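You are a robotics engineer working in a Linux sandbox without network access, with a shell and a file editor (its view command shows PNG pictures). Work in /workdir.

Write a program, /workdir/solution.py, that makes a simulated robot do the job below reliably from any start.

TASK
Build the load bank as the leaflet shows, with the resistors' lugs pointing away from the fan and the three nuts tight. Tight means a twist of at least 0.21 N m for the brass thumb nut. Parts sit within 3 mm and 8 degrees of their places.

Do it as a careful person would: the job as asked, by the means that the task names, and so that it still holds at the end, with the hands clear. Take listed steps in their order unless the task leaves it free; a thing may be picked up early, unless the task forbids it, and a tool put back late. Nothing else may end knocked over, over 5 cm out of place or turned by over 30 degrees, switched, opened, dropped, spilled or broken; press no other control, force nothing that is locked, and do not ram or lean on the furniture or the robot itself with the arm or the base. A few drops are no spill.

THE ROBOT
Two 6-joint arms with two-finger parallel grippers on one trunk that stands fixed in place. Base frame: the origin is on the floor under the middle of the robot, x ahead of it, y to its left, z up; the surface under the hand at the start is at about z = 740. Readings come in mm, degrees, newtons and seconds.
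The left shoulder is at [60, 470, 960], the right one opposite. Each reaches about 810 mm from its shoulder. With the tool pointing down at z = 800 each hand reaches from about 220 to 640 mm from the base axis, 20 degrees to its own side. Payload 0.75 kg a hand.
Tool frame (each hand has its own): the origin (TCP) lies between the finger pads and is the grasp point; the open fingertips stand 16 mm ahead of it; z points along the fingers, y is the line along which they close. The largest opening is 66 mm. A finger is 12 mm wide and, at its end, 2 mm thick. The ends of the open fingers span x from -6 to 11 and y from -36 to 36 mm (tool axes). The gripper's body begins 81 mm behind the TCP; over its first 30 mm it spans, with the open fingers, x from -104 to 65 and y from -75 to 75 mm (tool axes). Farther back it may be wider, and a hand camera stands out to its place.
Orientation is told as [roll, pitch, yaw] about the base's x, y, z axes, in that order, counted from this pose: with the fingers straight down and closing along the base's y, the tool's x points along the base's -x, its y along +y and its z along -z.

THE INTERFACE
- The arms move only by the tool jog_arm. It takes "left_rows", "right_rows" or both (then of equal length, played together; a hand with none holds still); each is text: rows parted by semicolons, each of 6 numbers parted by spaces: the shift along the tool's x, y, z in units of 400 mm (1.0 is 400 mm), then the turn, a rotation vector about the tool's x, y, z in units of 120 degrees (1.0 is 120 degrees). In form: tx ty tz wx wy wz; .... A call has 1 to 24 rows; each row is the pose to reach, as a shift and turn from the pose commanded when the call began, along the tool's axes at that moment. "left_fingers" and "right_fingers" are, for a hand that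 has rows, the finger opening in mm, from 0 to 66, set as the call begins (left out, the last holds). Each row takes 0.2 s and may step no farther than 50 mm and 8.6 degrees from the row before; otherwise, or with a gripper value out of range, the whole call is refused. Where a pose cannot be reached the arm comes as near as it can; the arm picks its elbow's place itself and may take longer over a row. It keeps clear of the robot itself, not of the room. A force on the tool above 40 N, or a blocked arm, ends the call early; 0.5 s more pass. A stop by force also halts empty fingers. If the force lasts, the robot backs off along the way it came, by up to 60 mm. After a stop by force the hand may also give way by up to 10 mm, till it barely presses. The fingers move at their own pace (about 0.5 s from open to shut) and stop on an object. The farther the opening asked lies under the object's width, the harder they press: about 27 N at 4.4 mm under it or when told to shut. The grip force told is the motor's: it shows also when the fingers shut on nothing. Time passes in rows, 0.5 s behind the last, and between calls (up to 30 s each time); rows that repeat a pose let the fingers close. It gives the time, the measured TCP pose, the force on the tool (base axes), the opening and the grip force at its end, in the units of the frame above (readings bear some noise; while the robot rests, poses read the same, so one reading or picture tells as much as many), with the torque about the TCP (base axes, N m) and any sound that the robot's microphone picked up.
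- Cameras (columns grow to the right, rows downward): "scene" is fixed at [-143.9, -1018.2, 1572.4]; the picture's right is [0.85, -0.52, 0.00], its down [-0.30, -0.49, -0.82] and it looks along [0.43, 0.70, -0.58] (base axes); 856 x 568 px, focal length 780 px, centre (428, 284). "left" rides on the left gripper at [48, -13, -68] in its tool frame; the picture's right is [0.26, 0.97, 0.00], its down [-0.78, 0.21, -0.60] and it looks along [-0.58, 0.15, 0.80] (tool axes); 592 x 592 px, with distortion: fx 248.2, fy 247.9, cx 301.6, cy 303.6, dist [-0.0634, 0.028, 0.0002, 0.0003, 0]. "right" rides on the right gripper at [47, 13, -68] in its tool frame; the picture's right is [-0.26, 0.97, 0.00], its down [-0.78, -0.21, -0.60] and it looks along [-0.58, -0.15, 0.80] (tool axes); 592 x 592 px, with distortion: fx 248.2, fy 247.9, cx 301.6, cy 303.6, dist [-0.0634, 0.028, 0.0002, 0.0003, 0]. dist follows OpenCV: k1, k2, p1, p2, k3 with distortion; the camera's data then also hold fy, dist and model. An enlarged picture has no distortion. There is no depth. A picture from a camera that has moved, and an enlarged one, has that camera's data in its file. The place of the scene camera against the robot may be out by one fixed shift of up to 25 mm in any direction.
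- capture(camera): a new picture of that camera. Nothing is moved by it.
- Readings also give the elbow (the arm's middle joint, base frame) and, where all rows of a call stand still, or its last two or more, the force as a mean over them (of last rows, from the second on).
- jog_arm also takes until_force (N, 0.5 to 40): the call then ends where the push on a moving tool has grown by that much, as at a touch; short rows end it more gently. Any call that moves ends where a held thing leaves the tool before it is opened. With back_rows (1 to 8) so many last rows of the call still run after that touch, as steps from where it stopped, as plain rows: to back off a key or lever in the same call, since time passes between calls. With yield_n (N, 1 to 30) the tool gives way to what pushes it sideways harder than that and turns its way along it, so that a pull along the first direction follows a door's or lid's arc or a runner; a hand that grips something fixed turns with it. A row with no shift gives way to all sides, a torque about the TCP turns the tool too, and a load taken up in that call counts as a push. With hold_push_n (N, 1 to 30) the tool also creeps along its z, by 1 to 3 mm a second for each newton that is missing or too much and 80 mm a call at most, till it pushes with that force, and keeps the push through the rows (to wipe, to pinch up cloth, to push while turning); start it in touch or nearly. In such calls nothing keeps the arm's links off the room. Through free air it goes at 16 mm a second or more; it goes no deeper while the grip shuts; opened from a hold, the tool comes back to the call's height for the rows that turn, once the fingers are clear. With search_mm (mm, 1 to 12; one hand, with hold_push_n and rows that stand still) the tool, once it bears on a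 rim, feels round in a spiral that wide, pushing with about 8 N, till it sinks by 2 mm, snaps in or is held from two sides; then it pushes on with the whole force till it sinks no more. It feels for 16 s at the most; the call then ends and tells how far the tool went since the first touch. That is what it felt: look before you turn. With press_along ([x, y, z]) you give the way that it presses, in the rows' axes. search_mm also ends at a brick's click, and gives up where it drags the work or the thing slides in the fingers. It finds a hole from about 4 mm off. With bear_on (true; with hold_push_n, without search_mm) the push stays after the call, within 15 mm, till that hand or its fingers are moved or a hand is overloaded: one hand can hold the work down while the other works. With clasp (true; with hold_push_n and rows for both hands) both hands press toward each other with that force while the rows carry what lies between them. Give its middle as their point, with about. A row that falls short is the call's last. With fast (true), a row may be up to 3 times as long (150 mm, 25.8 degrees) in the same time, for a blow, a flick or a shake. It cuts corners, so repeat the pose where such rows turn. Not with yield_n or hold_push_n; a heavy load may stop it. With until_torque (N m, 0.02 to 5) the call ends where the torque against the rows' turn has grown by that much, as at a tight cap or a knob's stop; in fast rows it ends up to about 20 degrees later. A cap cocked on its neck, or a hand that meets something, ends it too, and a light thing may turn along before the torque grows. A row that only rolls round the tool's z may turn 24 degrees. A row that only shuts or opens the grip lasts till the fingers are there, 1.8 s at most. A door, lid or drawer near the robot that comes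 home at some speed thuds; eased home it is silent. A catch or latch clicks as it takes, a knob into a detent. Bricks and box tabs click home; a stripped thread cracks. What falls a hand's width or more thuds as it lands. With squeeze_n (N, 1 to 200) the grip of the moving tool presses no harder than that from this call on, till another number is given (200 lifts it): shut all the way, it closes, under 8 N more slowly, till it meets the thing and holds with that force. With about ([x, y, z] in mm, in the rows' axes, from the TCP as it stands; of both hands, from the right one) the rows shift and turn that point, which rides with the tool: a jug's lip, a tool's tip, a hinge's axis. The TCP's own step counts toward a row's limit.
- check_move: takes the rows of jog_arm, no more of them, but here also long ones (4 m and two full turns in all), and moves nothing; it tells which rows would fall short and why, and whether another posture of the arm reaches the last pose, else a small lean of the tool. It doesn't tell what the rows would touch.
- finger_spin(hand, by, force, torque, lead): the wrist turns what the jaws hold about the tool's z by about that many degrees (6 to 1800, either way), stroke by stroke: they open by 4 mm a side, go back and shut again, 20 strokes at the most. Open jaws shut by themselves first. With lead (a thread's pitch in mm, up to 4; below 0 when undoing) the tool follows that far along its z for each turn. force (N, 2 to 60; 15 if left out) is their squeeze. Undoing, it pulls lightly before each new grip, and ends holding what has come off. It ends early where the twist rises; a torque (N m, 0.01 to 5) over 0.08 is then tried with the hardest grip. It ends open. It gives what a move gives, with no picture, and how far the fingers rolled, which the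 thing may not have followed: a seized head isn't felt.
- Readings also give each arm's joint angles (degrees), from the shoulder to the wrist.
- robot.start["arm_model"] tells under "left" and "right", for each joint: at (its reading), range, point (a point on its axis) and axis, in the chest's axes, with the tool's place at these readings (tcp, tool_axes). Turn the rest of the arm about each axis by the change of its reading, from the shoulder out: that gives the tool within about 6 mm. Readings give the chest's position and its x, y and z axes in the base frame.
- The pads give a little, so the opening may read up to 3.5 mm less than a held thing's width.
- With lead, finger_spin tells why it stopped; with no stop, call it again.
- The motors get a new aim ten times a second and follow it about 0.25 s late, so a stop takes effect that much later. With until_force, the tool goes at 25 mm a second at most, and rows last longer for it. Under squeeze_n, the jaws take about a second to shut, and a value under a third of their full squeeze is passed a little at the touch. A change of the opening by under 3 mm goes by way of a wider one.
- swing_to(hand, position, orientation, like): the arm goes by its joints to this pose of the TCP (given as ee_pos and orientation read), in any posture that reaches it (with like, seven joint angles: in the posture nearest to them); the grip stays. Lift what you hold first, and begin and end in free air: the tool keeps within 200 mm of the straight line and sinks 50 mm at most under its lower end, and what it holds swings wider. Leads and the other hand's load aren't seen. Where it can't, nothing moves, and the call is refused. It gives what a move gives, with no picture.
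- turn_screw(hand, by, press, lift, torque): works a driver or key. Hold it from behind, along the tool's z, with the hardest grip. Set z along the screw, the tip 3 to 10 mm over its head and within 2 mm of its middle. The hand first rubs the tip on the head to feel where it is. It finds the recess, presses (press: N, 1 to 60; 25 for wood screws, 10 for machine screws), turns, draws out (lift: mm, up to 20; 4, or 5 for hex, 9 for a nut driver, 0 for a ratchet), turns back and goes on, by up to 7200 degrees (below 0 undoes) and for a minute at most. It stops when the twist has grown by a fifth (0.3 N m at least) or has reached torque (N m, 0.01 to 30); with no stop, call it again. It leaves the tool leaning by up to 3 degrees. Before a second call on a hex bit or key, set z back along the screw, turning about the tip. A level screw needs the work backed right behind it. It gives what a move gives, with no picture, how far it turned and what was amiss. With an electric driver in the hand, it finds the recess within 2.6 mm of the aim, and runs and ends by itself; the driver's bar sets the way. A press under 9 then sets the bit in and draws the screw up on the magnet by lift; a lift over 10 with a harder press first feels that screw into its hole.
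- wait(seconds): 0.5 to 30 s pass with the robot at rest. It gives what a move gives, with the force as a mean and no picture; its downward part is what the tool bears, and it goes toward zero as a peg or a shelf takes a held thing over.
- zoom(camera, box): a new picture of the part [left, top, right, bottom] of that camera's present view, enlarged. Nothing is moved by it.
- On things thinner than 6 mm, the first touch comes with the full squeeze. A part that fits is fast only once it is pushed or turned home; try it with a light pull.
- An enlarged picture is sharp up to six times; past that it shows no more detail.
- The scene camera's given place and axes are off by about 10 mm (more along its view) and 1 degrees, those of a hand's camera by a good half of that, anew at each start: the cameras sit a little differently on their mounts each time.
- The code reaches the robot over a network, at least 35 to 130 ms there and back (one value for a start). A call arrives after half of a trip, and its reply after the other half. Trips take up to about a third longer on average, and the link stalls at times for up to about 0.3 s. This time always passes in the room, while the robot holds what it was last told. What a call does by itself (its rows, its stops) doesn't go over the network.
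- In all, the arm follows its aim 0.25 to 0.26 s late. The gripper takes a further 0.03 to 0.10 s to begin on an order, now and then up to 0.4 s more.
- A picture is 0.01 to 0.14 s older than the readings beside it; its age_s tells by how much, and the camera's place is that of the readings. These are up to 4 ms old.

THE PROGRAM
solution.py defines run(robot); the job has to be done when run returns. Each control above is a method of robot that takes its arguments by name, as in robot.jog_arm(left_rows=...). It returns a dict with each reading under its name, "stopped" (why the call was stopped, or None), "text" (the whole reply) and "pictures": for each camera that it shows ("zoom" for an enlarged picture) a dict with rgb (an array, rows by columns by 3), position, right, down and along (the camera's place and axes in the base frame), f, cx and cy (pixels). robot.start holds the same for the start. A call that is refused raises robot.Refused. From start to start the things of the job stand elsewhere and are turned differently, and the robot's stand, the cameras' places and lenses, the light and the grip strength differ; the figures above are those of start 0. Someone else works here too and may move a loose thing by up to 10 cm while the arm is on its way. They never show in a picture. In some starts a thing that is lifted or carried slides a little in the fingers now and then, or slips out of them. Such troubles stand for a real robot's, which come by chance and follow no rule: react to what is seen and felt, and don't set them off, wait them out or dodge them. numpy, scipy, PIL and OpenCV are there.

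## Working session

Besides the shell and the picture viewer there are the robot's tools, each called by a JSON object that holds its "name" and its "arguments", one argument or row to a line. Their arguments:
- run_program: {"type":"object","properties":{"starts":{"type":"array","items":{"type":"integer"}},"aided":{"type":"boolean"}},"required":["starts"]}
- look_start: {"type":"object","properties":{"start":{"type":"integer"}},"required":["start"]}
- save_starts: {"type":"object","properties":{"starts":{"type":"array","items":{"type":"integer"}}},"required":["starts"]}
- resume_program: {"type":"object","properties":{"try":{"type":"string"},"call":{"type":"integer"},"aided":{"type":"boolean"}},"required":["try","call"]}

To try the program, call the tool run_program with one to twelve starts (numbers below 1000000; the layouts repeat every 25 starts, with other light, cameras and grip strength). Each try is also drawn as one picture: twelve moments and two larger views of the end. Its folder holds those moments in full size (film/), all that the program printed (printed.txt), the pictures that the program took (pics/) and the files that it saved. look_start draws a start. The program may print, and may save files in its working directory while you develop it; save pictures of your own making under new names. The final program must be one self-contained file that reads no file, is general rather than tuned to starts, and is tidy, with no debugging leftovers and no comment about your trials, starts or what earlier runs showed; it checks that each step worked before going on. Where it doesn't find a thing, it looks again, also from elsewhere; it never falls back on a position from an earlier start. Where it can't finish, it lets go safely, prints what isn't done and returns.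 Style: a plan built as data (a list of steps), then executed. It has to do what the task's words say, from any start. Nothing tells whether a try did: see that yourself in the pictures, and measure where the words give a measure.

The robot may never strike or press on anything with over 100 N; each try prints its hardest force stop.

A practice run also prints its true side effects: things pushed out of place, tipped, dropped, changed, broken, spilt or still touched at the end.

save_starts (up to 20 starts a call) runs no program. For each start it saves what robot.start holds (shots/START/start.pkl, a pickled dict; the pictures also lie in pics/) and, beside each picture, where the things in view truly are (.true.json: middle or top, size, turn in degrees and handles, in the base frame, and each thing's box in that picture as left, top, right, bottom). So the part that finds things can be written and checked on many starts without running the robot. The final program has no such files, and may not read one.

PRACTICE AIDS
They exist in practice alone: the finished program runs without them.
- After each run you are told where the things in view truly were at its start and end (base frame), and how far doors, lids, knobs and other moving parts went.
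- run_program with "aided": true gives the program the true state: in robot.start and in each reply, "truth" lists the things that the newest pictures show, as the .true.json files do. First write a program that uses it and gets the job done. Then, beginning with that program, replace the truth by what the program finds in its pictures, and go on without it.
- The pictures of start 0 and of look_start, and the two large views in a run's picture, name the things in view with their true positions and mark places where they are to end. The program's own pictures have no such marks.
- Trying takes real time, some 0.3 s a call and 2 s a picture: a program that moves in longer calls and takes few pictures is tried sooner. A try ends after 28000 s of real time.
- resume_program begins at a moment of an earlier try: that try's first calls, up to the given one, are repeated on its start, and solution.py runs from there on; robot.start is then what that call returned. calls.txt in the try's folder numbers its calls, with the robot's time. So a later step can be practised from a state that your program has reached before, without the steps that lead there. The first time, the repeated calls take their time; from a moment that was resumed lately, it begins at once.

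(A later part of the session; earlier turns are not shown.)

```bash
cd /workdir; cat src/30_vision.py src/35_survey.py src/60_steps.py src/70_cell.py
```

```text
# ======================================================================================
# Vision: shapes are fitted to the edges in a picture.
# ======================================================================================

ROUGH, FINE = (28, 22, 16, 12, 8, 6, 4), (2.5, 1.6, 1.0, 0.6, 0.4, 0.4)


def information(*sigmas):
    return np.diag(1 / np.square(np.array(sigmas, float)))


class Picture:
    """A picture with its camera's lens and the best known pose of that camera."""

    def __init__(self, data, pose):
        self.rgb, self.pose = np.asarray(data["rgb"], np.uint8), pose
        self.focal = np.array([data["f"], data.get("fy", data["f"])], float)
        self.centre = np.array([data["cx"], data["cy"]], float) - 0.5
        self.distortion = data.get("dist")
        self.size = np.array(self.rgb.shape[1::-1])
        self.lab = cv2.cvtColor(self.rgb.astype(np.float32) / 255, cv2.COLOR_RGB2Lab)
        self.blockers = []
        self.blurred = {}

    @property
    def eye(self):
        return place(self.pose)

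    def project(self, points):
        local = (points - self.eye) @ self.pose[:3, :3]
        u = local[..., :2] / np.maximum(local[..., 2:], 1e-3)
        if self.distortion is not None:
            k1, k2, p1, p2, k3 = self.distortion
            a, b = u[..., :1], u[..., 1:]
            r2 = np.minimum(a * a + b * b, 9)
            u = u * (1 + r2 * (k1 + r2 * (k2 + r2 * k3))) + np.concatenate(
                [2 * p1 * a * b + p2 * (r2 + 2 * a * a), p1 * (r2 + 2 * b * b) + 2 * p2 * a * b], -1)
        return np.clip(u * self.focal + self.centre, -3e4, 3e4)

    def shows(self, points, border=4):
        """Whether the points are inside the frame and behind none of the known blockers."""
        u = self.project(points)
        seen = np.all((u > border) & (u < self.size - 1 - border), -1)
        for shape, T, grow in self.blockers:
            back = inv(T)
            local, eye = apply(back, points), apply(back, self.eye)
            rays = unit(local - eye)
            near = seen & (norm(np.cross(shape.middle - eye, rays), axis=-1) < shape.radius + grow)
            if near.any():
                seen[near] = ~shape.hides(local[near], eye, grow)
        return seen

    def scale(self, point):
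        """Pixels per millimetre at a point."""
        return self.focal[0] / max(30.0, (point - self.eye) @ self.pose[:3, 2])

    def smooth(self, sigma):
        level = max(0, int(round(2 * np.log2(max(sigma, 0.7) / 0.7))))
        if level not in self.blurred:
            self.blurred[level] = cv2.GaussianBlur(self.lab, (0, 0), 0.7 * 2 ** (level / 2))
        return self.blurred[level]

    def edges(self, shape, T):
        """The shape's visible edge samples: points, pixels, normals in the picture and the
        side of those that is brighter."""
        edges = moved(T, shape.edges(apply(inv(T), self.eye)))
        edges = edges[self.shows(edges[:, :3])]
        points = edges[:, :3]
        u = self.project(points)
        normals = unit(self.project(points + 0.01 * edges[:, 3:6]) - u)[:, ::-1] * (1, -1)
        bright = np.sign(np.sum((self.project(points + 0.01 * edges[:, 6:9]) - u) * normals, 1))
        return points, u, normals, bright


def sample(image, u, interpolation=cv2.INTER_LINEAR):
    """The image's values at a stack of pixels."""
    flat = np.asarray(u, np.float32).reshape(-1, 2)
    rows = np.resize(flat, (-(-len(flat) // 512), 512, 2))
    values = cv2.remap(image, rows, None, interpolation, borderMode=cv2.BORDER_REPLICATE)
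    return values.reshape((-1,) + image.shape[2:])[:len(flat)].reshape(u.shape[:-1] + image.shape[2:])


def match_edges(picture, u, normals, bright, reach):
    """For each sample, the offset of the likeliest edge along its normal, and its contrast."""
    pitch = max(1.0, reach / 8)
    offsets = np.arange(-int(reach / pitch) - 2, int(reach / pitch) + 3) * pitch
    along = normals[:, ::-1] * (1, -1)
    grid = (u[:, None, None] + offsets[:, None, None] * normals[:, None, None]
            + np.array([-1.5, 0, 1.5])[:, None] * pitch * along[:, None, None])
    profile = sample(picture.smooth(0.7 * pitch), grid).mean(2)
    step = profile[:, 2:] - profile[:, :-2]
    contrast = norm(step, axis=2) * np.where(step[..., 0] * bright[:, None] < 0, 0.15, 1)
    before, here, after = contrast[:, :-2], contrast[:, 1:-1], contrast[:, 2:]
    offsets = offsets[2:-2]
    peaks = np.where((here >= after) & (here > before), here, 0)
    k = np.argmax(np.sqrt(peaks) * np.exp(-0.5 * (offsets / (0.6 * reach)) ** 2), 1)
    i = np.arange(len(u))
    bend = np.minimum(before[i, k] - 2 * here[i, k] + after[i, k], -1e-6)
    fine = np.clip(0.5 * (before[i, k] - after[i, k]) / bend, -0.5, 0.5)
    return offsets[k] + fine * pitch, peaks[i, k]


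class Fit:
    """A fitted pose, what the picture alone tells about it (as an information matrix and the
    pull that goes with it), and the share and number of edge samples that were found."""

    def __init__(self, pose, info=np.zeros((6, 6)), pull=np.zeros(6), quality=0.0, count=0):
        self.pose, self.info, self.pull, self.quality, self.count = pose, info, pull, quality, count


def fit_shape(views, T, expected, prior, reaches=FINE):
    """Fits one pose to the views, which are (picture, shape) pairs. It begins at T and is
    held toward the expected pose by the prior information."""
    result = Fit(T)
    for reach in reaches:
        rows = [r for r in (edge_equations(*view, T, reach) for view in views) if r is not None]
        if not rows:
            return Fit(T)
        rows = np.concatenate(rows)
        J, (offset, weight, spread, variance, slack) = rows[:, :6], rows[:, 6:].T
        twist = np.zeros(6)
        for width in (3, 1.5, 1, 1):
            w = weight / (1 + ((offset - J @ twist) / (width * spread)) ** 2) / variance
            info = J.T @ (w[:, None] * J)
            twist = np.linalg.solve(info + prior, J.T @ (w * offset) + prior @ difference(expected, T))
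        T = nudge(T, twist)
        left = offset - J @ twist
        found = weight * (np.abs(left) < slack)
        result = Fit(T, info, J.T @ (w * left), found.mean(), found.sum())
    return result


def edge_equations(picture, shape, T, reach):
    """One row for each edge sample: how it moves with the pose, how far off the picture has
    it, its weight, the spread and variance of that offset, and what still counts as a hit."""
    points, u, normals, bright = picture.edges(shape, T)
    if len(points) < 12:
        return None
    scale = picture.scale(points.mean(0))
    reach = max(3.0, reach * scale)
    offset, contrast = match_edges(picture, u, normals, bright, reach)
    slope = np.stack([np.sum((picture.project(points + 0.01 * a) - u) * normals, 1) / 0.01
                      for a in (X, Y, Z)], 1)
    noise = max(0.5, reach / 5), (0.3 + 0.05 * scale) ** 2 * max(1, len(u) / 30), 0.8 + 0.15 * scale
    return np.c_[slope, np.radians(np.cross(points - place(T), slope)), offset,
                 np.clip((contrast - 1.2) / 4, 0, 1), np.tile(noise, (len(u), 1))]


def scan(picture, shape, poses, reach, grain, axes=(X, Y)):
    """Slides each pose along two axes by up to reach, in steps of grain (mm). Gives the best
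    (score, pose) of each, the best first."""
    pitch = max(1.0, 0.8 * grain * picture.scale(apply(poses[0], shape.middle)))
    gradient = [cv2.Sobel(picture.smooth(0.7 * pitch), -1, *order) * (pitch / 4)
                for order in ((1, 0), (0, 1))]
    n = int(reach / grain)
    steps = np.mgrid[-n:n + 1, -n:n + 1].reshape(2, -1).T * grain
    steps = steps[norm(steps, axis=1) <= (n + 0.5) * grain] @ np.array(axes)
    results = []
    for T in poses:
        points, u, normals, bright = picture.edges(shape, T)
        if len(points) < 12:
            continue
        keep = np.linspace(0, len(u) - 1, min(len(u), 110)).astype(int)
        nx, ny = normals[keep, :1].astype(np.float32), normals[keep, 1:].astype(np.float32)
        u = picture.project(points[keep] + steps[:, None])
        gx, gy = (sample(g, u, cv2.INTER_NEAREST) for g in gradient)
        across, along = gx * nx + gy * ny, gx * ny - gy * nx
        response = norm(across, axis=2) * np.where(across[..., 0] * bright[keep] < 0, 0.15, 1)
        scores = np.tanh(np.maximum(response - norm(along, axis=2), 0) / 6).mean(1)
        best = np.argmax(scores - 0.03 * (norm(steps, axis=1) / (reach + 1)) ** 2)
        results.append((scores[best], shift(steps[best]) @ T))
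    return sorted(results, key=lambda r: -r[0])


def find_shape(picture, shape, guesses, reach, prior, axes=(X, Y), tries=4):
    """The best fit of a shape that lies within reach (mm) of one of the guessed poses."""
    grain = max(0.6, reach / 14)
    reaches = tuple(r for r in ROUGH + FINE if r < 2.6 * grain)
    fits = [fit_shape([(picture, shape)], T, T, prior, reaches)
            for _, T in scan(picture, shape, guesses, reach, grain, axes)[:tries]]
    return max(fits, key=lambda fit: fit.quality, default=Fit(guesses[0]))


# ======================================================================================
# Finding things: colours in plan views tell where to look closely.
# ======================================================================================

def step_up(x, low, high):
    return np.clip((x - low) / (high - low), 0, 1)


def plan_grid(xs, ys, z, pitch):
    x, y = np.meshgrid(np.arange(*xs, pitch), np.arange(*ys, pitch), indexing="ij")
    return np.stack([x, y, np.full(x.shape, float(z))], -1)


def visible(picture, points):
    return picture.shows(points.reshape(-1, 3), 1).reshape(points.shape[:-1])


def log_colours(picture, points):
    return np.log(sample(picture.rgb, picture.project(points)) + 4.0)


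def board_colour(picture, points):
    """The logarithm of the commonest pale green that the picture shows at the points."""
    colours = log_colours(picture, points[visible(picture, points)])
    red, green, blue = colours.T
    colours = colours[(green - red > 0.03) & (2 * green - red - blue > 0.16) & (green > 4.2)]
    return np.median(colours, 0) if len(colours) > 200 else None


def find_kit(picture):
    """The kit's rough pose: a pale green board, with a hole in it where the base stands."""
    pitch = 5.0
    grid = plan_grid((0, 1000), (-900, 900), 752, pitch)
    colour = board_colour(picture, grid)
    if colour is None:
        return None
    board = 1 - step_up(np.ptp(log_colours(picture, grid) - colour, axis=-1), 0.09, 0.18)
    evidence = ((board - 0.5) * visible(picture, grid)).astype(np.float32)
    best = -np.inf, None
    patch = plan_grid((-300, 301), (-480, 481), 0, pitch)
    for yaw in range(-24, 25, 3):
        local = apply(turn(Z, -yaw), patch)
        local[..., 2] = 0
        edge = BOARD.hulls[0].distance(local + (0, 0, -4))
        plate = (np.abs(local[..., 0]) < 65) & (np.abs(local[..., 1]) < 105)
        kernel = np.where(plate, -2, np.where(edge < 0, 1, np.where(edge < 40, -2, 0)))
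        scores = cv2.filter2D(evidence, -1, kernel.astype(np.float32), borderType=cv2.BORDER_CONSTANT)
        index = np.unravel_index(np.argmax(scores), scores.shape)
        if scores[index] > best[0]:
            best = scores[index], shift(grid[index] - 4 * Z) @ turn(Z, yaw)
    return best[1] if best[0] > 1500 else None


# ======================================================================================
# The job, as the leaflet shows it.
# ======================================================================================

class Step:
    """A part, its seat, the turns about the upright that suit it there, and the height at
    which its underside meets the rod or pocket that leads it in."""

    def __init__(self, title, kind, seat, yaws, entry, drops=(0,), tighten=False):
        self.title, self.kind, self.seat, self.yaws = title, KINDS[kind], seat, yaws
        self.entry, self.drops, self.tighten = entry, drops, tighten
        self.floor = apply(seat, self.kind.shape.corners)[:, 2].min()

    def seats(self):
        return [nudge(self.seat, (0, 0, 0, 0, 0, yaw)) for yaw in self.yaws]

    def goals(self):
        return [Station(shift(drop * Z) @ seat, self.entry - self.floor - drop + 14, drop / 40, 8, seat=True)
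                for seat in self.seats() for drop in self.drops]


def on_rod(y, z, pose=UPRIGHT):
    return shift(ROD_X, y, z) @ pose


TUBE_FOOT = PLATE + FLANGE
TUBE_TOP = TUBE_FOOT + TUBE_HEIGHT
BAR_FOOT = TUBE_TOP + FLANGE
RODS = dict(zip(("left", "middle", "right"), ROD_Y))
STEPS = (
    [Step("fan in its pocket", "fan", shift(POCKET_X, 0, PLATE), (0, 180), POCKET_TOP + 10)]
    + [Step(f"lower bush on the {rod} rod", "bush", on_rod(y, PLATE), AROUND, ROD_TOP, (0, 14, 28, 42))
       for rod, y in RODS.items()]
    + [Step(f"{colour} resistor on the {rod} rod", f"{colour} resistor", on_rod(y, TUBE_FOOT, turn(Z, 180)), (0,), ROD_TOP)
       for colour, (rod, y) in zip(("green", "brown", "black"), RODS.items())]
    + [Step(f"upper bush on the {rod} rod", "bush", on_rod(y, BAR_FOOT, turn(X, 180)), AROUND, ROD_TOP)
       for rod, y in RODS.items()]
    + [Step("tie bar over the rods", "tie bar", on_rod(0, BAR_FOOT), (0, 180), ROD_TOP)]
    + [Step(f"nut tight on the {rod} rod", "nut", on_rod(y, BAR_FOOT + BAR_HEIGHT), AROUND, ROD_TOP, tighten=True)
       for rod, y in RODS.items()])


# ======================================================================================
# Getting about.
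# ======================================================================================

def aim(arm, point, lean=0.0, yaw=0.0):
    """A tool pose at a point of the robot's frame, leaning away from the arm's shoulder."""
    away = heading(np.asarray(point) - SHOULDER[arm.name])
    return shift(point) @ turn(Z, away) @ turn(Y, -lean) @ turn(Z, yaw) @ DOWN


class Cell:
    """The robot, its two arms and what is known about the things on the bench."""

    def __init__(self, robot):
        self.robot, self.last, self.things = robot, dict(robot.start), []
        self.arms = [Arm(self, name) for name in ("right", "left")]
        self.active = None

    def call(self, control, **arguments):
        reply = getattr(self.robot, control)(**arguments)
        self.last.update(reply)
        return reply

    def note(self, kind, arm, **details):
        pass

    @staticmethod
    def rest_posture(arm):
        return joint_angles(arm.name, aim(arm, (270, 440 * arm.side, 1070)))

    def wake(self):
        """Calibrates each hand's camera and finds the kit with it."""
        for arm in self.arms:
            arm.set_command(self.rest_posture(arm))
        for arm in self.arms:
            s = arm.side
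            for point, lean, yaw in (((330, 250 * s, 990), -10, 40 * s), ((380, 330 * s, 1000), -15, 0)):
                arm.sweep(joint_angles(arm.name, aim(arm, point, lean, yaw)))
                if arm.calibrate_camera() > 0.7:
                    break
            for point, lean, yaw in (((400, 130 * s, 1060), -8, -20 * s), ((400, 60 * s, 1040), 0, 30 * s),
                                     ((430, 260 * s, 1080), 0, -50 * s)):
                arm.sweep(joint_angles(arm.name, aim(arm, point, lean, yaw)))
                arm.deviation = Deviation(arm.name, np.eye(4))
                picture = arm.picture()
                frame = find_kit(picture)
                if frame is not None:
                    arm.deviation = Deviation(arm.name, frame)
                    if arm.register(picture, rough=True):
                        arm.register(picture)
                        break
            else:
                raise Stuck(f"the {arm.name} hand cannot find the kit")
            self.active = arm
            self.park(arm)

    def lowest(self, arm, T):
        """Height of the lowest point of the hand and of what it holds."""
        points = hand_shape(round(arm.width), arm.camera_y).corners
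        if arm.held is not None:
            points = np.r_[points, apply(arm.in_hand, arm.held.shape.corners)]
        return apply(T, points)[:, 2].min()

    def raised(self, arm, T, level):
        """Joints at which the hand is over T and clears a level; drawn in if the reach needs it."""
        T = shift(max(0, level - self.lowest(arm, T)) * Z) @ T
        inward = unit((apply(inv(arm.deviation.frame), SHOULDER[arm.name]) - place(T)) * (1, 1, 0))
        qs = arm.joints(shift(np.outer(np.arange(0, 200, 6), inward)) @ T)
        return qs[np.argmax(qs[:, 2] > min(JOINT_LOW[2] + 4, arm.joints(T)[2] + 30))]

    def route(self, arm, q, level):
        """Joint waypoints: up to the level, across, and down to q."""
        ends = arm.pose, arm.deviation.true(links(arm.name, q)[-1])
        ramps = []
        for T, end in zip(ends, (arm.q, q)):
            low = self.lowest(arm, T)
            heights = np.linspace(low, level, int((level - low) / 25) + 2)[1:] if level > low + 3 else []
            ramps.append([end] + [self.raised(arm, T, z) for z in heights])
        return np.array(ramps[0] + ramps[1][::-1])

    def route_room(self, arm, path, width):
        """The least clearance on a path, leaving out what its ends have to put up with."""
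        space, rooms = Space(self.things, [arm.held]), []
        for q, T in zip(path, arm.deviation.true(links(arm.name, path)[-1])):
            room = space.room(arm, T, width, q)
            if arm.held is not None:
                room = min(room, space.around(arm.held.shape, T @ arm.in_hand))
            rooms.append(room)
        gone = np.r_[0, np.cumsum(arm.lengths(path))]
        ends = np.minimum(rooms[0] + 0.1 * gone, rooms[-1] + 0.1 * (gone[-1] - gone))
        return np.min(np.where(np.array(rooms) < ends - 1, rooms, 30))

    def travel(self, arm, q, width=None):
        """Brings an arm to the joint angles, high enough to pass over everything."""
        if self.active not in (None, arm):
            self.park(self.active)
        self.active = arm
        far = arm.lengths(np.array([arm.q, q]))[0] > 90
        best = -np.inf, None
        for level in (0, 60)[2 * far:] + (112, 165, 205, 250):
            corners = self.route(arm, q, level)
            room = self.route_room(arm, arm.spaced(corners, 16), max(width or 0, arm.width))
            best = max(best, (room, corners), key=lambda option: option[0])
            if room > 14:
                break
        self.note("travel", arm, room=best[0], level=level)
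        speed = 26 if arm.held is not None else 36
        return arm.follow(arm.spaced(best[1], speed, ease=True), fingers=width)

    def park(self, arm):
        self.travel(arm, self.rest_posture(arm))
        self.active = None


class Stuck(Exception):
    """The job cannot go on."""
```

```bash
cd /workdir; cat src/40_arm.py
```

```text
# ======================================================================================
# The arms. Their joints are soft and stick, and their readings are some millimetres and
# degrees off; both are learnt as the work goes on.
# ======================================================================================

SHOULDER = {"left": np.array([60.0, 470, 960]), "right": np.array([60.0, -470, 960])}
UPPER_ARM, FOREARM, HAND = np.array([60.0, 0, 300]), 300.0, 199.7
JOINT_LOW = np.array([-170, -98, 22, -130, 9, -170])
JOINT_HIGH = np.array([170, 68, 160, 130, 122, 170])
EASY = np.array([10, 8, 22, 10, 16, 25])


def links(name, q):
    """The frames of the six joints and of the tool, in the robot's base frame."""
    q = np.moveaxis(np.asarray(q, float), -1, 0)
    steps = [shift(SHOULDER[name]) @ turn(Z, q[0]), turn(Y, q[1]),
             shift(UPPER_ARM) @ turn(Y, q[2] - 90), shift(FOREARM * X) @ turn(X, q[3]),
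             turn(Y, q[4]), turn(X, q[5]), shift(HAND * X) @ turn(Y, 90)]
    return list(itertools.accumulate(steps, np.matmul))


def jacobian(name, q):
    """The tool's twist for one degree of each joint."""
    *frames, tool = links(name, q)
    axes = np.stack([F[..., :3, k] for F, k in zip(frames, (2, 1, 1, 0, 1, 0))], -1)
    levers = np.stack([place(tool) - place(F) for F in frames], -1)
    return np.concatenate([np.radians(np.cross(axes, levers, axis=-2)), axes], -2)


def joint_angles(name, T):
    """Inverse kinematics, with the elbow up. Past its reach the arm is told as straight."""
    wrist = place(T) - HAND * T[..., :3, 2] - SHOULDER[name]
    span, upper = norm(wrist, axis=-1), norm(UPPER_ARM)
    crank = np.degrees(np.arctan2(UPPER_ARM[0], UPPER_ARM[2]))
    raised = np.clip((upper ** 2 + span ** 2 - FOREARM ** 2) / (2 * upper * span), -1, 1)
    bent = np.clip((span ** 2 - upper ** 2 - FOREARM ** 2) / (2 * upper * FOREARM), -1, 1)
    waist = heading(wrist)
    shoulder = angle_between(wrist, Z) - np.degrees(np.arccos(raised)) - crank
    elbow = np.degrees(np.arccos(bent)) + crank
    w, p = np.radians(waist), np.radians(shoulder + elbow - 90)
    across = np.stack([-np.sin(w), np.cos(w), 0 * w], -1)
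    along = np.stack([np.cos(w) * np.cos(p), np.sin(w) * np.cos(p), -np.sin(p)], -1)
    x, y, z = (T[..., :3, k] for k in range(3))
    wrist = [np.arctan2(dot(across, z), dot(np.cross(across, along), z)),
             np.arccos(np.clip(dot(along, z), -1, 1)), np.arctan2(dot(along, y), -dot(along, x))]
    return np.stack([waist, shoulder, elbow, *np.degrees(wrist)], -1)


def strain(q):
    """How awkward a posture is: nought well inside the joints' ranges, infinite outside."""
    room = np.minimum(q - JOINT_LOW, JOINT_HIGH - q)
    return np.where(room.min(-1) < 0, np.inf, (np.maximum(1 - room / EASY, 0) ** 2).sum(-1)
                    + np.square(q[..., 3] / 110))


def camera_pose(data):
    u, _, v = np.linalg.svd(np.c_[data["right"], data["down"], data["along"]])
    T = shift(data["position"])
    T[:3, :3] = u @ v
    return T


class Deviation:
    """Kalman filter for the true tool pose in the kit frame, against the pose that is read.
    Its state: a twist of the kit's frame, six joint offsets, four sags, a twist of the tool,
    and a rest that drifts as the arm moves."""

    PRIOR = np.r_[[30, 30, 4, 0.2, 0.2, 4], [1.5, 2, 2, 2, 2, 2.5], [0.7] * 4,
                  [0.7, 0.7, 0.7, 0.3, 0.3, 0.3], [0.8, 0.8, 0.8, 0.2, 0.2, 0.2]]

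    def __init__(self, name, frame):
        self.name, self.frame, self.q = name, frame, np.zeros(6)
        self.state, self.covariance = np.zeros(len(self.PRIOR)), np.diag(self.PRIOR ** 2)

    def basis(self, q):
        """The tool's twist (robot axes) for a unit of each state."""
        J, tool = jacobian(self.name, q), links(self.name, q)[-1]
        sags = J[..., 1:5] * J[..., 2:3, 1:5] / (8, 5, 3, 3)
        return np.concatenate([carried(place(tool) - place(self.frame)), J, sags, both(tool),
                               np.broadcast_to(np.eye(6), J.shape)], -1)

    def true(self, reading):
        twist = self.basis(joint_angles(self.name, reading)) @ self.state
        return inv(self.frame) @ nudge(reading, twist)

    def joints(self, T):
        """The joint readings at which the tool truly is at T."""
        goal = self.frame @ T
        q = joint_angles(self.name, goal)
        for _ in range(3):
            q = joint_angles(self.name, nudge(goal, -self.basis(q) @ self.state))
        return q

    def drift(self, q):
        kept = np.exp(-norm((q - self.q) * (1, 1, 1, 0.5, 0.5, 0.2)) / 40)
        scale = np.r_[np.ones(len(self.state) - 6), np.full(6, kept)]
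        self.state, self.q = self.state * scale, q
        self.covariance = (self.covariance * np.outer(scale, scale)
                           + np.diag((1 - scale ** 2) * self.PRIOR ** 2))

    def effect(self):
        """How the kit seems to shift in the hand's camera for a unit of each state."""
        lever = place(self.frame) - place(links(self.name, self.q)[-1])
        return -both(self.frame).T @ carried(lever) @ self.basis(self.q)

    def update(self, fit):
        H = self.effect()
        self.covariance = inv(inv(self.covariance) + H.T @ fit.info @ H)
        pull = fit.info @ difference(fit.pose, np.eye(4)) + fit.pull
        self.state = self.state + self.covariance @ H.T @ pull
        self.frame, self.state[:6] = nudge(self.frame, -self.state[:6]), 0


class Arm:
    """One arm with its hand and camera. Poses given to it and by it are true tool poses in the
    kit frame; `command` and `reading` alone are in the robot's own terms."""

    STILL = np.array([0.02, 0.03, 0.03, 0.06, 0.06, 0.1])
    SCATTER = np.array([0.1, 0.15, 0.17, 0.13, 0.15, 0.15])

    def __init__(self, cell, name):
        self.cell, self.name = cell, name
        self.side = 1 if name == "left" else -1
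        self.camera_y = -14 * self.side
        self.deviation = Deviation(name, np.eye(4))
        self.command = self.reading
        self.mount = inv(self.reading) @ camera_pose(cell.last["pictures"][name])
        self.lens = Picture(cell.last["pictures"][name], self.mount)
        self.way = np.zeros(6)
        self.held = self.in_hand = None

    # ---- readings

    def read(self, key):
        return self.cell.last[f"{self.name}_{key}"]

    @property
    def reading(self):
        T = shift(self.read("ee_pos"))
        T[:3, :3] = Rotation.from_euler("xyz", self.read("orientation"), degrees=True).as_matrix()
        return T @ DOWN

    @property
    def q(self):
        return joint_angles(self.name, self.reading)

    @property
    def width(self):
        return self.read("width")

    @property
    def pose(self):
        return self.deviation.true(self.reading)

    def joints(self, T):
        return self.deviation.joints(T)

    # ---- motion

    def friction(self, q):
        """Middle and half width of the band by which each joint's command leads its reading."""
        lever = np.abs(jacobian(self.name, q)[2])
        return (np.array([0, -0.163 * lever[1], -0.07 * lever[2], 0, -0.03 * lever[4], 0]),
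                np.array([0.15, 0.46 + 0.083 * lever[1], 0.48, 0.25, 0.3, 0.2]))

    def jog(self, commands, fingers=None, **options):
        """Plays command poses, one a row. Gives why it was stopped, or None."""
        rows = []
        for T in commands:
            before = rows[-1] if rows else self.command
            step = difference(T, before)
            n = int(max(norm(step[:3]) / 48, norm(step[3:]) / 8.3)) + 1
            rows += list(between(before, T, np.arange(1, n + 1) / n))
        if fingers is not None:
            options[f"{self.name}_fingers"] = float(np.clip(fingers, 0, OPEN))
        size = -(-len(rows) // -(-len(rows) // 24))
        for i in range(0, len(rows), size):
            part = inv(self.command) @ np.array(rows[i:i + size])
            numbers = np.c_[place(part) / 400, rotvec(part) / 120]
            text = "; ".join(" ".join(f"{x:.6f}" for x in row) for row in numbers)
            reply = self.cell.call("jog_arm", **{f"{self.name}_rows": text}, **options)
            self.deviation.drift(self.q)
            if reply["stopped"]:
                self.command = self.reading
                return reply["stopped"]
            self.command = rows[i:i + size][-1]
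        return None

    def follow(self, path, **options):
        """Takes the joints along a path, leading each by its friction."""
        commands, before = [], self.q
        for q in path:
            self.way = np.clip(self.way + (q - before) / self.STILL / 2, -1, 1)
            middle, half = self.friction(q)
            commands.append(links(self.name, q + middle + half * self.way)[-1])
            before = q
        stop = self.jog(commands, **options)
        self.cell.note("follow", self, goal=path[-1], way=self.way.copy(), stop=stop)
        return stop

    def lengths(self, path):
        """How long each stretch of a joint path is, with turns counted like millimetres."""
        steps = np.diff(path, axis=0)
        twists = np.einsum("nij,nj->ni", jacobian(self.name, path[:-1] + steps / 2), steps)
        return np.max([norm(twists[:, :3], axis=1), 4.2 * norm(twists[:, 3:], axis=1),
                       6 * np.abs(steps[:, :3]).max(1)], 0) + 1e-6

    def spaced(self, corners, step, ease=False):
        """Points along a joint path, about a step (mm) apart."""
        gone = np.r_[0, np.cumsum(self.lengths(corners))]
        n = int(gone[-1] / step) + 1
        marks = gone[-1] * (eased(n) if ease else np.linspace(0, 1, n + 1))
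        return np.stack([np.interp(marks, gone, joint) for joint in corners.T], 1)

    def sweep(self, q, **options):
        """Goes to the joint angles on the straight way between them."""
        return self.follow(self.spaced(np.array([self.q, q]), 32, ease=True), **options)

    def line(self, T, step=10.0, **options):
        """Takes the tool straight to T, by up to step (mm) a row."""
        twist = difference(T, self.pose)
        n = int(max(norm(twist[:3]), 3 * norm(twist[3:])) / step) + 1
        return self.follow(self.joints(between(self.pose, T, eased(n))), **options)

    def settle(self, T, slack, point=GRIP, tries=6):
        """Trims the tool onto T until a point that it carries is within the slack (a twist, in
        kit axes). Each trim is left to the joints that are likely to do it best."""
        extra = np.zeros(6)
        for attempt in range(tries + 1):
            q, pose = self.q, self.pose
            scale = carried(pose[:3, :3] @ point) / np.array(slack)[:, None]
            error = scale @ difference(T, pose)
            if np.abs(error).max() < 1 or attempt == tries:
                break
            J = scale @ both(self.deviation.frame).T @ jacobian(self.name, q)
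            options = []
            for used in itertools.product((0, 1), repeat=6):
                A = J * used
                step = np.linalg.solve(A.T @ A + 1e-3 * np.eye(6), A.T @ error)
                options.append((norm(error - A @ step) ** 2 + norm(A * self.SCATTER) ** 2 + 9 * (sum(used) == 0),
                                tuple(step)))
            step = np.array(min(options)[1])
            self.trim(step, extra)
            stuck = (self.q - q) * np.sign(step) < 0.3 * np.abs(step)
            extra = np.where(stuck, extra + 0.07, 0)
        return np.abs(error).max()

    def trim(self, step, extra=0.0, rows=3, **options):
        """Moves some joints by a little, while the others rest in the middle of their band."""
        q = self.q
        middle, half = self.friction(q)
        self.way = np.sign(step)
        aims = q + middle + self.way * (half + extra) + np.outer(np.arange(1, rows + 1) / rows, step)
        stop = self.jog(links(self.name, aims)[-1], **options)
        self.cell.note("trim", self, before=q, step=step, extra=extra, stop=stop)
        return stop

    def set_command(self, q):
        """Swings to the joint angles, which makes the commanded pose known again."""
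        T = links(self.name, q)[-1]
        angles = Rotation.from_matrix((T @ DOWN)[:3, :3]).as_euler("xyz", degrees=True)
        self.cell.call("swing_to", hand=self.name, position=place(T).tolist(), orientation=angles.tolist())
        self.command, self.way = T, np.zeros(6)

    def fingers(self, width, rows=2, **options):
        return self.jog([self.command] * rows, fingers=width, **options)

    # ---- pictures

    def picture(self, box=None):
        if box is None:
            data = self.cell.call("capture", camera=self.name)["pictures"][self.name]
        else:
            data = self.cell.call("zoom", camera=self.name, box=[int(b) for b in box])["pictures"]["zoom"]
        self.cell.note("picture", self, data=data)
        return self.aimed(Picture(data, self.mount))

    def close_up(self, points, margin):
        """An enlarged picture that holds the points and a margin (mm), or None if it cannot."""
        self.lens.pose = self.pose @ self.mount
        u = self.lens.project(points)
        rim = margin * self.lens.scale(points.mean(0))
        low, high = np.maximum(u.min(0) - rim, 0), np.minimum(u.max(0) + rim, self.lens.size - 1)
        if (high - low).min() < 12:
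            return None
        half = np.clip((high - low).max() / 2, 45, self.lens.size.min() / 2 - 1)
        middle = np.clip((low + high) / 2, half, self.lens.size - 1 - half)
        return self.picture(np.r_[middle - half, middle + half])

    def aimed(self, picture, subject=None):
        """Gives the newest picture its camera's pose, and what may hide its subject."""
        pose = self.pose
        if self.held is not None:
            self.held.pose = pose @ self.in_hand
        picture.pose = pose @ self.mount
        picture.blockers = [(fingers(self.width), pose, 1.5)] + [
            (thing.shape, thing.pose, 1.5 if thing.step or thing is self.held else 4)
            for thing in self.cell.things if thing is not subject]
        if subject is not None:
            picture.blockers.append((RODS_ALONE, UPRIGHT, 0.7))
        return picture

    def register(self, picture, rough=False):
        """Learns from the kit in the picture where the tool truly is. Tells whether it could."""
        self.deviation.drift(self.q)
        self.aimed(picture)
        H = self.deviation.effect()
        prior = inv(H @ self.deviation.covariance @ H.T)
        home = np.eye(4)
        trials = [(home, ROUGH[-1:]), (home, ROUGH[-4:])]
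        if rough:
            trials += [(shift(x, y, 0) @ turn(Z, yaw), ROUGH) for yaw in (0, -4, 4)
                       for y in (0, -25, 25, -50, 50) for x in (0, -25, 25)]
        fit = Fit(home)
        for start, reaches in trials:
            if fit.quality < 0.82:
                other = fit_shape([(picture, KIT)], start, home, prior, reaches + FINE)
                fit = max(fit, other, key=lambda f: f.quality)
        self.cell.note("register", self, quality=fit.quality, count=fit.count, fit=fit.pose)
        if fit.quality < 0.62 or fit.count < 24:
            return False
        self.deviation.update(fit)
        self.aimed(picture)
        return True

    def calibrate_camera(self):
        """Finds where the camera sits against the fingers, from their outlines."""
        views = []
        for width in (18, 42, OPEN):
            self.fingers(width)
            picture = self.picture((130, 160, 470, 500))
            picture.pose, picture.blockers = self.mount, []
            views.append((picture, fingers(self.width)))
        best = Fit(np.eye(4))
        for picture, shape in views[::-1]:
            ahead = [shift(self.mount[:3, 2] * d) for d in np.arange(-12, 12.1, 1.5)]
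            for _, T in scan(picture, shape, ahead, 15, 0.7, self.mount[:3, :2].T)[:2]:
                fit = fit_shape(views, T, np.eye(4), information(6, 6, 6, 0.7, 0.7, 0.7))
                best = max(best, fit, key=lambda f: f.quality)
        if best.quality > 0.5:
            self.mount = inv(best.pose) @ self.mount
        return best.quality


def eased(n):
    """Fractions of a way that begins and ends gently, in about n steps."""
    steps = np.minimum(np.minimum(np.arange(1, n + 3), np.arange(n + 2, 0, -1)), 2.5) if n > 1 else np.ones(1)
    return np.cumsum(steps) / steps.sum()
```

```bash
cd /workdir; cat src/50_plan.py src/80_hands.py
```

```text
# ======================================================================================
# Planning: which hand takes a part how, and whether it has to be set down on the way.
# ======================================================================================

def gap(shape, T, other, U):
    """Distance between two shapes in their poses, as far as it is under 30 mm."""
    least = 30.0
    for a, b, M in ((shape, other, inv(T) @ U), (other, shape, inv(U) @ T)):
        points = apply(M, b.points)
        points = points[np.all((points > a.low - least) & (points < a.high + least), 1)]
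        if len(points):
            least = min(least, a.distance(points).min())
    return least


class Space:
    """What stands in the way of an arm, leaving out some things."""

    def __init__(self, things, without=()):
        self.solids = [(BASE, UPRIGHT), (PEGS, UPRIGHT)] + [
            (thing.shape, thing.pose) for thing in things if thing not in without]

    def around(self, shape, T, skip=0):
        middle = apply(T, shape.middle)
        return min([gap(shape, T, other, U) for other, U in self.solids[skip:]
                    if norm(apply(U, other.middle) - middle) < shape.radius + other.radius + 30] + [30])

    def room(self, arm, T, width, q):
        """Clearance of the hand and forearm; the fingertips may come nearer to the ground."""
        hand = hand_shape(round(width), arm.camera_y)
        forearm = inv(arm.deviation.frame) @ links(arm.name, q)[3]
        ground = ROOM.distance(np.r_[apply(T, hand.corners), apply(forearm, FOREARM_SHAPE.corners)])
        return min(self.around(hand, T), self.around(FOREARM_SHAPE, forearm), 2 + 4 * ground.min())


def lean_of(T):
    return angle_between(T[..., :3, 2], -Z)


class Station:
    """A pose in which a part is taken or left, and how high the hand goes straight up from it."""

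    def __init__(self, pose, rise=45.0, cost=0.0, margin=16, seat=False):
        self.pose, self.rise, self.cost, self.margin, self.seat = pose, rise, cost, margin, seat


class Leg:
    """One carry: an arm takes a thing with one of its kind's grasps and brings it to a station."""

    def __init__(self, arm, thing, grasp, station, opening, cost):
        self.arm, self.thing, self.station, self.opening, self.cost = arm, thing, station, opening, cost
        self.grasp, self.width = thing.kind.grasps[grasp], thing.kind.widths[grasp]


class Planner:
    """Finds the cheapest chain of carries that brings a thing to one of the goal stations."""

    CARRY = 2.5

    def __init__(self, arms, things, thing, without=()):
        self.arms, self.thing, self.kind = list(arms), thing, thing.kind
        self.space = Space(things, [thing, *without])

    def estimate(self, stations):
        """Costs by station, arm and grasp, as far as reach and posture tell them, and a key
        for each station and grasp that is the same where the hand's way is the same."""
        poses, rises = np.array([s.pose for s in stations]), np.array([s.rise for s in stations])
        down = -np.einsum("si,gi->sg", poses[:, 2, :3], self.kind.grasps[:, :3, 2])
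        skew = np.abs(np.einsum("si,gi->sg", poses[:, 2, :3], self.kind.grasps[:, :3, 1]))
        s, g = np.nonzero((down > np.cos(np.radians(68))) & (skew < 0.2) & self.kind.usable)
        tools = poses[s] @ self.kind.grasps[g]
        marks = np.c_[place(tools), 50 * tools[:, :3, 0], 50 * tools[:, :3, 2], rises[s], self.kind.widths[g]]
        _, some, key = np.unique((marks + 0.13).round() @ np.sqrt(np.arange(2, 13) ** 2 + 1),
                                 return_index=True, return_inverse=True)
        keys = np.full(down.shape, -1)
        keys[s, g] = key
        common = (np.square(lean_of(tools) / 55) + 4 * skew[s, g] + self.kind.costs[g] / 2
                  + np.array([station.cost for station in stations])[s])
        ends = tools[some], shift(np.outer(rises[s][some], Z)) @ tools[some]
        costs = np.full((len(stations), len(self.arms), len(self.kind.grasps)), np.inf, np.float32)
        for a, arm in enumerate(self.arms):
            low, high = (strain(joint_angles(arm.name, arm.deviation.frame @ T)) for T in ends)
            costs[s, a, g] = common + np.maximum(low, high)[key]
        return costs, keys

    def surcharge(self, station, arm, g):
        """What a closer look adds to the estimate (infinite where the hand has no room), and
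        how far the fingers may open there."""
        heights = np.linspace(0, station.rise, int(station.rise / 16) + 2)
        tools = shift(np.outer(heights, Z)) @ station.pose @ self.kind.grasps[g]
        qs = arm.joints(tools)
        best = np.inf, OPEN
        for margin in sorted({station.margin, 8}, reverse=True):
            opening, room = min(OPEN, self.kind.widths[g] + margin), 30 * np.isfinite(strain(qs)).all()
            for T, q in zip(tools, qs):
                room = min(room, self.space.room(arm, T, opening, q)) if room > 2 else room
            if room > 2 and best[0] > 0.4:
                cost = 0.4 * (margin < station.margin) + 1.2 * step_up(-room, -10, -2) ** 2
                best = min(best, (cost, opening))
        return best

    def solve(self, goals, stops=(), limit=np.inf):
        """The first leg of the best chain that costs less than the limit, or None."""
        stations = [Station(self.thing.pose), *goals, *stops]
        (costs, keys), openings = self.estimate(stations), {}
        for _ in range(2500):
            total, chain = self.best_chain(costs, 1 + len(goals))
            if total >= limit:
                break
            fresh = [(s, a, g) for s, a, g in chain if (keys[s, g], a) not in openings]
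            if not fresh:
                (_, a, g), (s, _, _) = chain[:2]
                return Leg(self.arms[a], self.thing, g, stations[s], openings[keys[0, g], a], total)
            for s, a, g in fresh:
                if (keys[s, g], a) not in openings:
                    extra, openings[keys[s, g], a] = self.surcharge(stations[s], self.arms[a], g)
                    costs[:, a][keys == keys[s, g]] += extra
                    if np.isinf(extra):
                        break
        return None

    def best_chain(self, costs, first):
        """Cost and nodes (station, arm, grasp) of the best chain with up to two stops."""
        flat = costs.reshape(len(costs), -1)
        goals, stops = flat[1:first], flat[first:]
        to_go = [goals.min(0)]
        at_stop = []
        for _ in range(2 if len(stops) else 0):
            at_stop.append((stops + to_go[-1]).min(1) + self.CARRY)
            to_go.append((stops + at_stop[-1][:, None]).min(0))
        totals = flat[0] + np.array(to_go)
        level, hold = np.unravel_index(np.argmin(totals), totals.shape)
        total, nodes = totals[level, hold], [(0, hold)]
        for k in reversed(range(level)):
            stop = np.argmin(stops[:, hold] + at_stop[k])
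            nodes.append((first + stop, hold))
            hold = np.argmin(stops[stop] + to_go[k])
            nodes.append((first + stop, hold))
        nodes.append((1 + np.argmin(goals[:, hold]), hold))
        return total, [(s, *divmod(hold, costs.shape[2])) for s, hold in nodes]

    def free_spots(self, count):
        """Open places on the board, well apart, the roomiest and most central first."""
        grid = plan_grid((-150, 101), (-340, 341), 0, 15).reshape(-1, 3)
        solid = np.concatenate([apply(T, shape.points) for shape, T in self.space.solids])
        need = self.kind.shape.radius * (self.kind.name == "tie bar") + 30
        distance = np.array([(norm(solid[:, :2] - p[:2], axis=1) - 0.2 * solid[:, 2]).min() for p in grid])
        middle = place(inv(self.arms[0].deviation.frame) @ shift(360, 0, 750))
        worth = np.minimum(distance - min(need, 50), 25) - norm(grid - middle, axis=1) / 12
        spots = []
        for k in np.argsort(-worth):
            if distance[k] > 24 and all(norm(grid[k] - p) > 75 for p in spots):
                spots.append(grid[k])
        return spots[:count]

    def stops(self, rests, count):
        """Stations at which the thing can be set down to be taken anew."""
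        found = []
        for spot, rest, yaw in itertools.product(self.free_spots(count), rests, range(0, 360, 30)):
            pose = shift(spot) @ turn(Z, yaw) @ rest
            corners = apply(pose, self.kind.shape.corners)
            room = self.space.around(self.kind.shape, pose)
            if room > 10 and corners[:, 0].min() > BOARD_X[0] - 15:
                found.append(Station(pose, cost=0.3 * (1 - room / 30) + (lean_of(rest) % 180 > 1)))
        return found

    def plan(self, goals):
        direct = self.solve(goals)
        if direct is not None and direct.cost < self.CARRY + 1:
            return direct
        limit = np.inf if direct is None else direct.cost
        level = [rest for rest in self.kind.rests
                 if min(angle_between(rest[2, :3], T[2, :3]) for T in (self.thing.pose, goals[0].pose)) < 30]
        return (self.solve(goals, self.stops(level, 5), limit) or direct
                or self.solve(goals, self.stops(self.kind.rests, 8)))


# ======================================================================================
# Taking parts and putting them in.
# ======================================================================================

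def up(height, T):
    return shift(0, 0, height) @ T


def offset(T, U, point):
    """How far a point of a part is shifted, and the part turned, between two poses."""
    return norm(apply(T, point) - apply(U, point)), norm(rotvec(T @ inv(U)))


class Worker(Cell):
    """The moves of one carry."""

    def sight(self, arm, thing, reach=14):
        """Fits a resting thing in a close picture."""
        picture = arm.close_up(apply(thing.pose, thing.shape.corners), reach)
        if picture is None:
            return Fit(thing.pose)
        arm.aimed(picture, thing)
        ray = unit(thing.middle - picture.eye)
        guesses = [shift(d * ray) @ thing.pose for d in (0, -3, 3, -7, 7)]
        fit = find_shape(picture, thing.shape, guesses, reach, information(8, 8, 4, 2, 2, 8))
        self.note("sight", arm, name=thing.kind.name, quality=fit.quality, fit=fit.pose, guess=thing.pose)
        return fit

    def check_hold(self, arm, extra=np.zeros((0, 3))):
        """Measures how the held thing lies in the fingers. Gives the picture, or None."""
        thing, tool = arm.held, arm.pose
        pose, pinch = tool @ arm.in_hand, apply(tool, GRIP)
        picture = arm.close_up(np.r_[apply(pose, thing.shape.corners), extra], 7)
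        arm.aimed(picture, thing)
        R = both(tool)
        M = R.T @ carried(pinch - place(pose))
        prior = M.T @ information(3, 0.4, 3, 1.5, 8, 3) @ M
        guesses = [shift(pinch) @ turn(tool[:3, 1], angle) @ shift(-pinch) @ pose for angle in (0, -4, 4, -9, 9, -16, 16, -25, 25)]
        fit = find_shape(picture, thing.shape, guesses, 8, prior, tool[:3, [0, 2]].T, tries=5)
        self.note("hold", arm, name=thing.kind.name, quality=fit.quality, fit=fit.pose, guess=pose)
        if fit.quality < 0.35:
            return None
        arm.in_hand = inv(tool) @ fit.pose
        return picture

    def take(self, leg):
        """Picks the thing up. Tells whether it is in the hand."""
        arm, thing = leg.arm, leg.thing
        self.travel(arm, arm.joints(up(45, thing.pose @ leg.grasp)), leg.opening)
        arm.register(arm.picture())
        fit = self.sight(arm, thing)
        if fit.quality < 0.35:
            return False
        thing.pose = fit.pose
        goal = thing.pose @ leg.grasp
        arm.line(up(22, goal))
        arm.settle(up(22, goal), (1.3, 1.3, 4, 2, 2, 2), tries=3)
        arm.line(up(1, goal), 6)
        arm.settle(goal, (1, 1, 0.8, 1.5, 1.5, 1.5), tries=5)
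        self.note("at grasp", arm, goal=goal)
        in_hand = inv(arm.pose) @ thing.pose
        arm.fingers(0, rows=3)
        self.note("shut", arm, force=arm.read("gripper_force"))
        if not leg.width - 5 < arm.width < leg.width + 3:
            arm.fingers(leg.opening)
            arm.line(up(45, goal))
            return False
        in_hand = shift(0, -apply(in_hand, apply(leg.grasp, GRIP))[1], 0) @ in_hand
        arm.held, arm.in_hand = thing, in_hand
        arm.line(up(45, goal))
        return self.check_hold(arm) is not None

    def descend(self, arm, tool, step=6.0):
        """Lowers the tool to a pose. Gives by how much it stays above it."""
        arm.line(tool, step)
        lag = place(arm.pose)[2] - place(tool)[2]
        self.note("descend", arm, goal=tool, lag=lag)
        return lag

    def release(self, arm, leg, rise):
        thing, tool = arm.held, arm.pose
        thing.pose = tool @ arm.in_hand
        arm.fingers(min(OPEN, leg.width + 9), rows=3)
        arm.held = None
        self.note("released", arm)
        arm.line(up(rise, tool))

    def set_down(self, leg):
        arm, station = leg.arm, leg.station
        self.travel(arm, arm.joints(up(30, station.pose @ inv(arm.in_hand))))
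        arm.register(arm.picture())
        self.check_hold(arm)
        goal = station.pose @ inv(arm.in_hand)
        arm.line(up(8, goal))
        arm.settle(up(8, goal), (3, 3, 3, 1, 1, 3), tries=3)
        for depth in (-1.5, -5, -9):
            if self.descend(arm, up(depth, goal), 3) > 1.5:
                break
        self.release(arm, leg, 45)

    def line_up(self, leg, step):
        """Brings the held part over its rod or pocket, just clear of it."""
        arm = leg.arm
        seat = shift(0, 0, step.seat[2, 3] - leg.station.pose[2, 3]) @ leg.station.pose
        entry = up(step.entry - step.floor, seat)
        mouth = apply(inv(seat), np.r_[place(seat)[:2], step.floor])
        self.travel(arm, arm.joints(up(16, entry) @ inv(arm.in_hand)))
        arm.register(arm.picture())
        picture = self.check_hold(arm, np.array([np.r_[place(seat)[:2], step.entry - 30]]))
        arm.register(picture)
        goal = up(5, entry) @ inv(arm.in_hand)
        arm.line(goal, 5)
        left = arm.settle(goal, (0.45, 0.45, 2, 1.2, 1.2, 1.2), apply(arm.in_hand, mouth), tries=10)
        self.note("lined up", arm, left=left, goal=goal)
        return seat, entry

    def plunge(self, arm, depth):
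        """A short way down by the one or two joints that do it most nearly straight."""
        J = both(arm.deviation.frame).T @ jacobian(arm.name, arm.q)
        weights = np.array([1, 1, 1, 0.5, 0.5, 0.5])[:, None]
        options = []
        for used in ([1], [1, 4], [1, 2], [1, 2, 4]):
            A = J[:, used] * weights
            step = np.zeros(6)
            step[used] = np.linalg.lstsq(A, np.array([0, 0, -depth, 0, 0, 0]), rcond=None)[0]
            miss = (J @ step * weights[:, 0])[[0, 1, 3, 4]]
            options.append((norm(miss) ** 2 + norm((J * arm.SCATTER)[:2, used]) ** 2, tuple(step)))
        before = arm.pose
        arm.trim(np.array(min(options)[1]), rows=6)
        sunk = place(before)[2] - place(arm.pose)[2]
        self.note("plunge", arm, sunk=sunk, moved=difference(arm.pose, before))
        return sunk

    def put_in(self, leg, step):
        arm = leg.arm
        seat, entry = self.line_up(leg, step)
        self.check_hold(arm, np.array([np.r_[place(seat)[:2], step.entry - 30]]))
        self.plunge(arm, 13)
        self.check_hold(arm)
        goal = leg.station.pose @ inv(arm.in_hand)
        left = place(arm.pose)[2] - place(goal)[2]
        for height in np.linspace(left, 0, int(left / 40) + 2)[1:]:
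            if self.descend(arm, up(height - (height == 0), goal)) > 6:
                break
        self.check_hold(arm)
        self.release(arm, leg, leg.station.rise)
        leg.thing.pose, leg.thing.step = seat, step
        arm.register(arm.picture())
        return self.sight(arm, leg.thing, 6)
```

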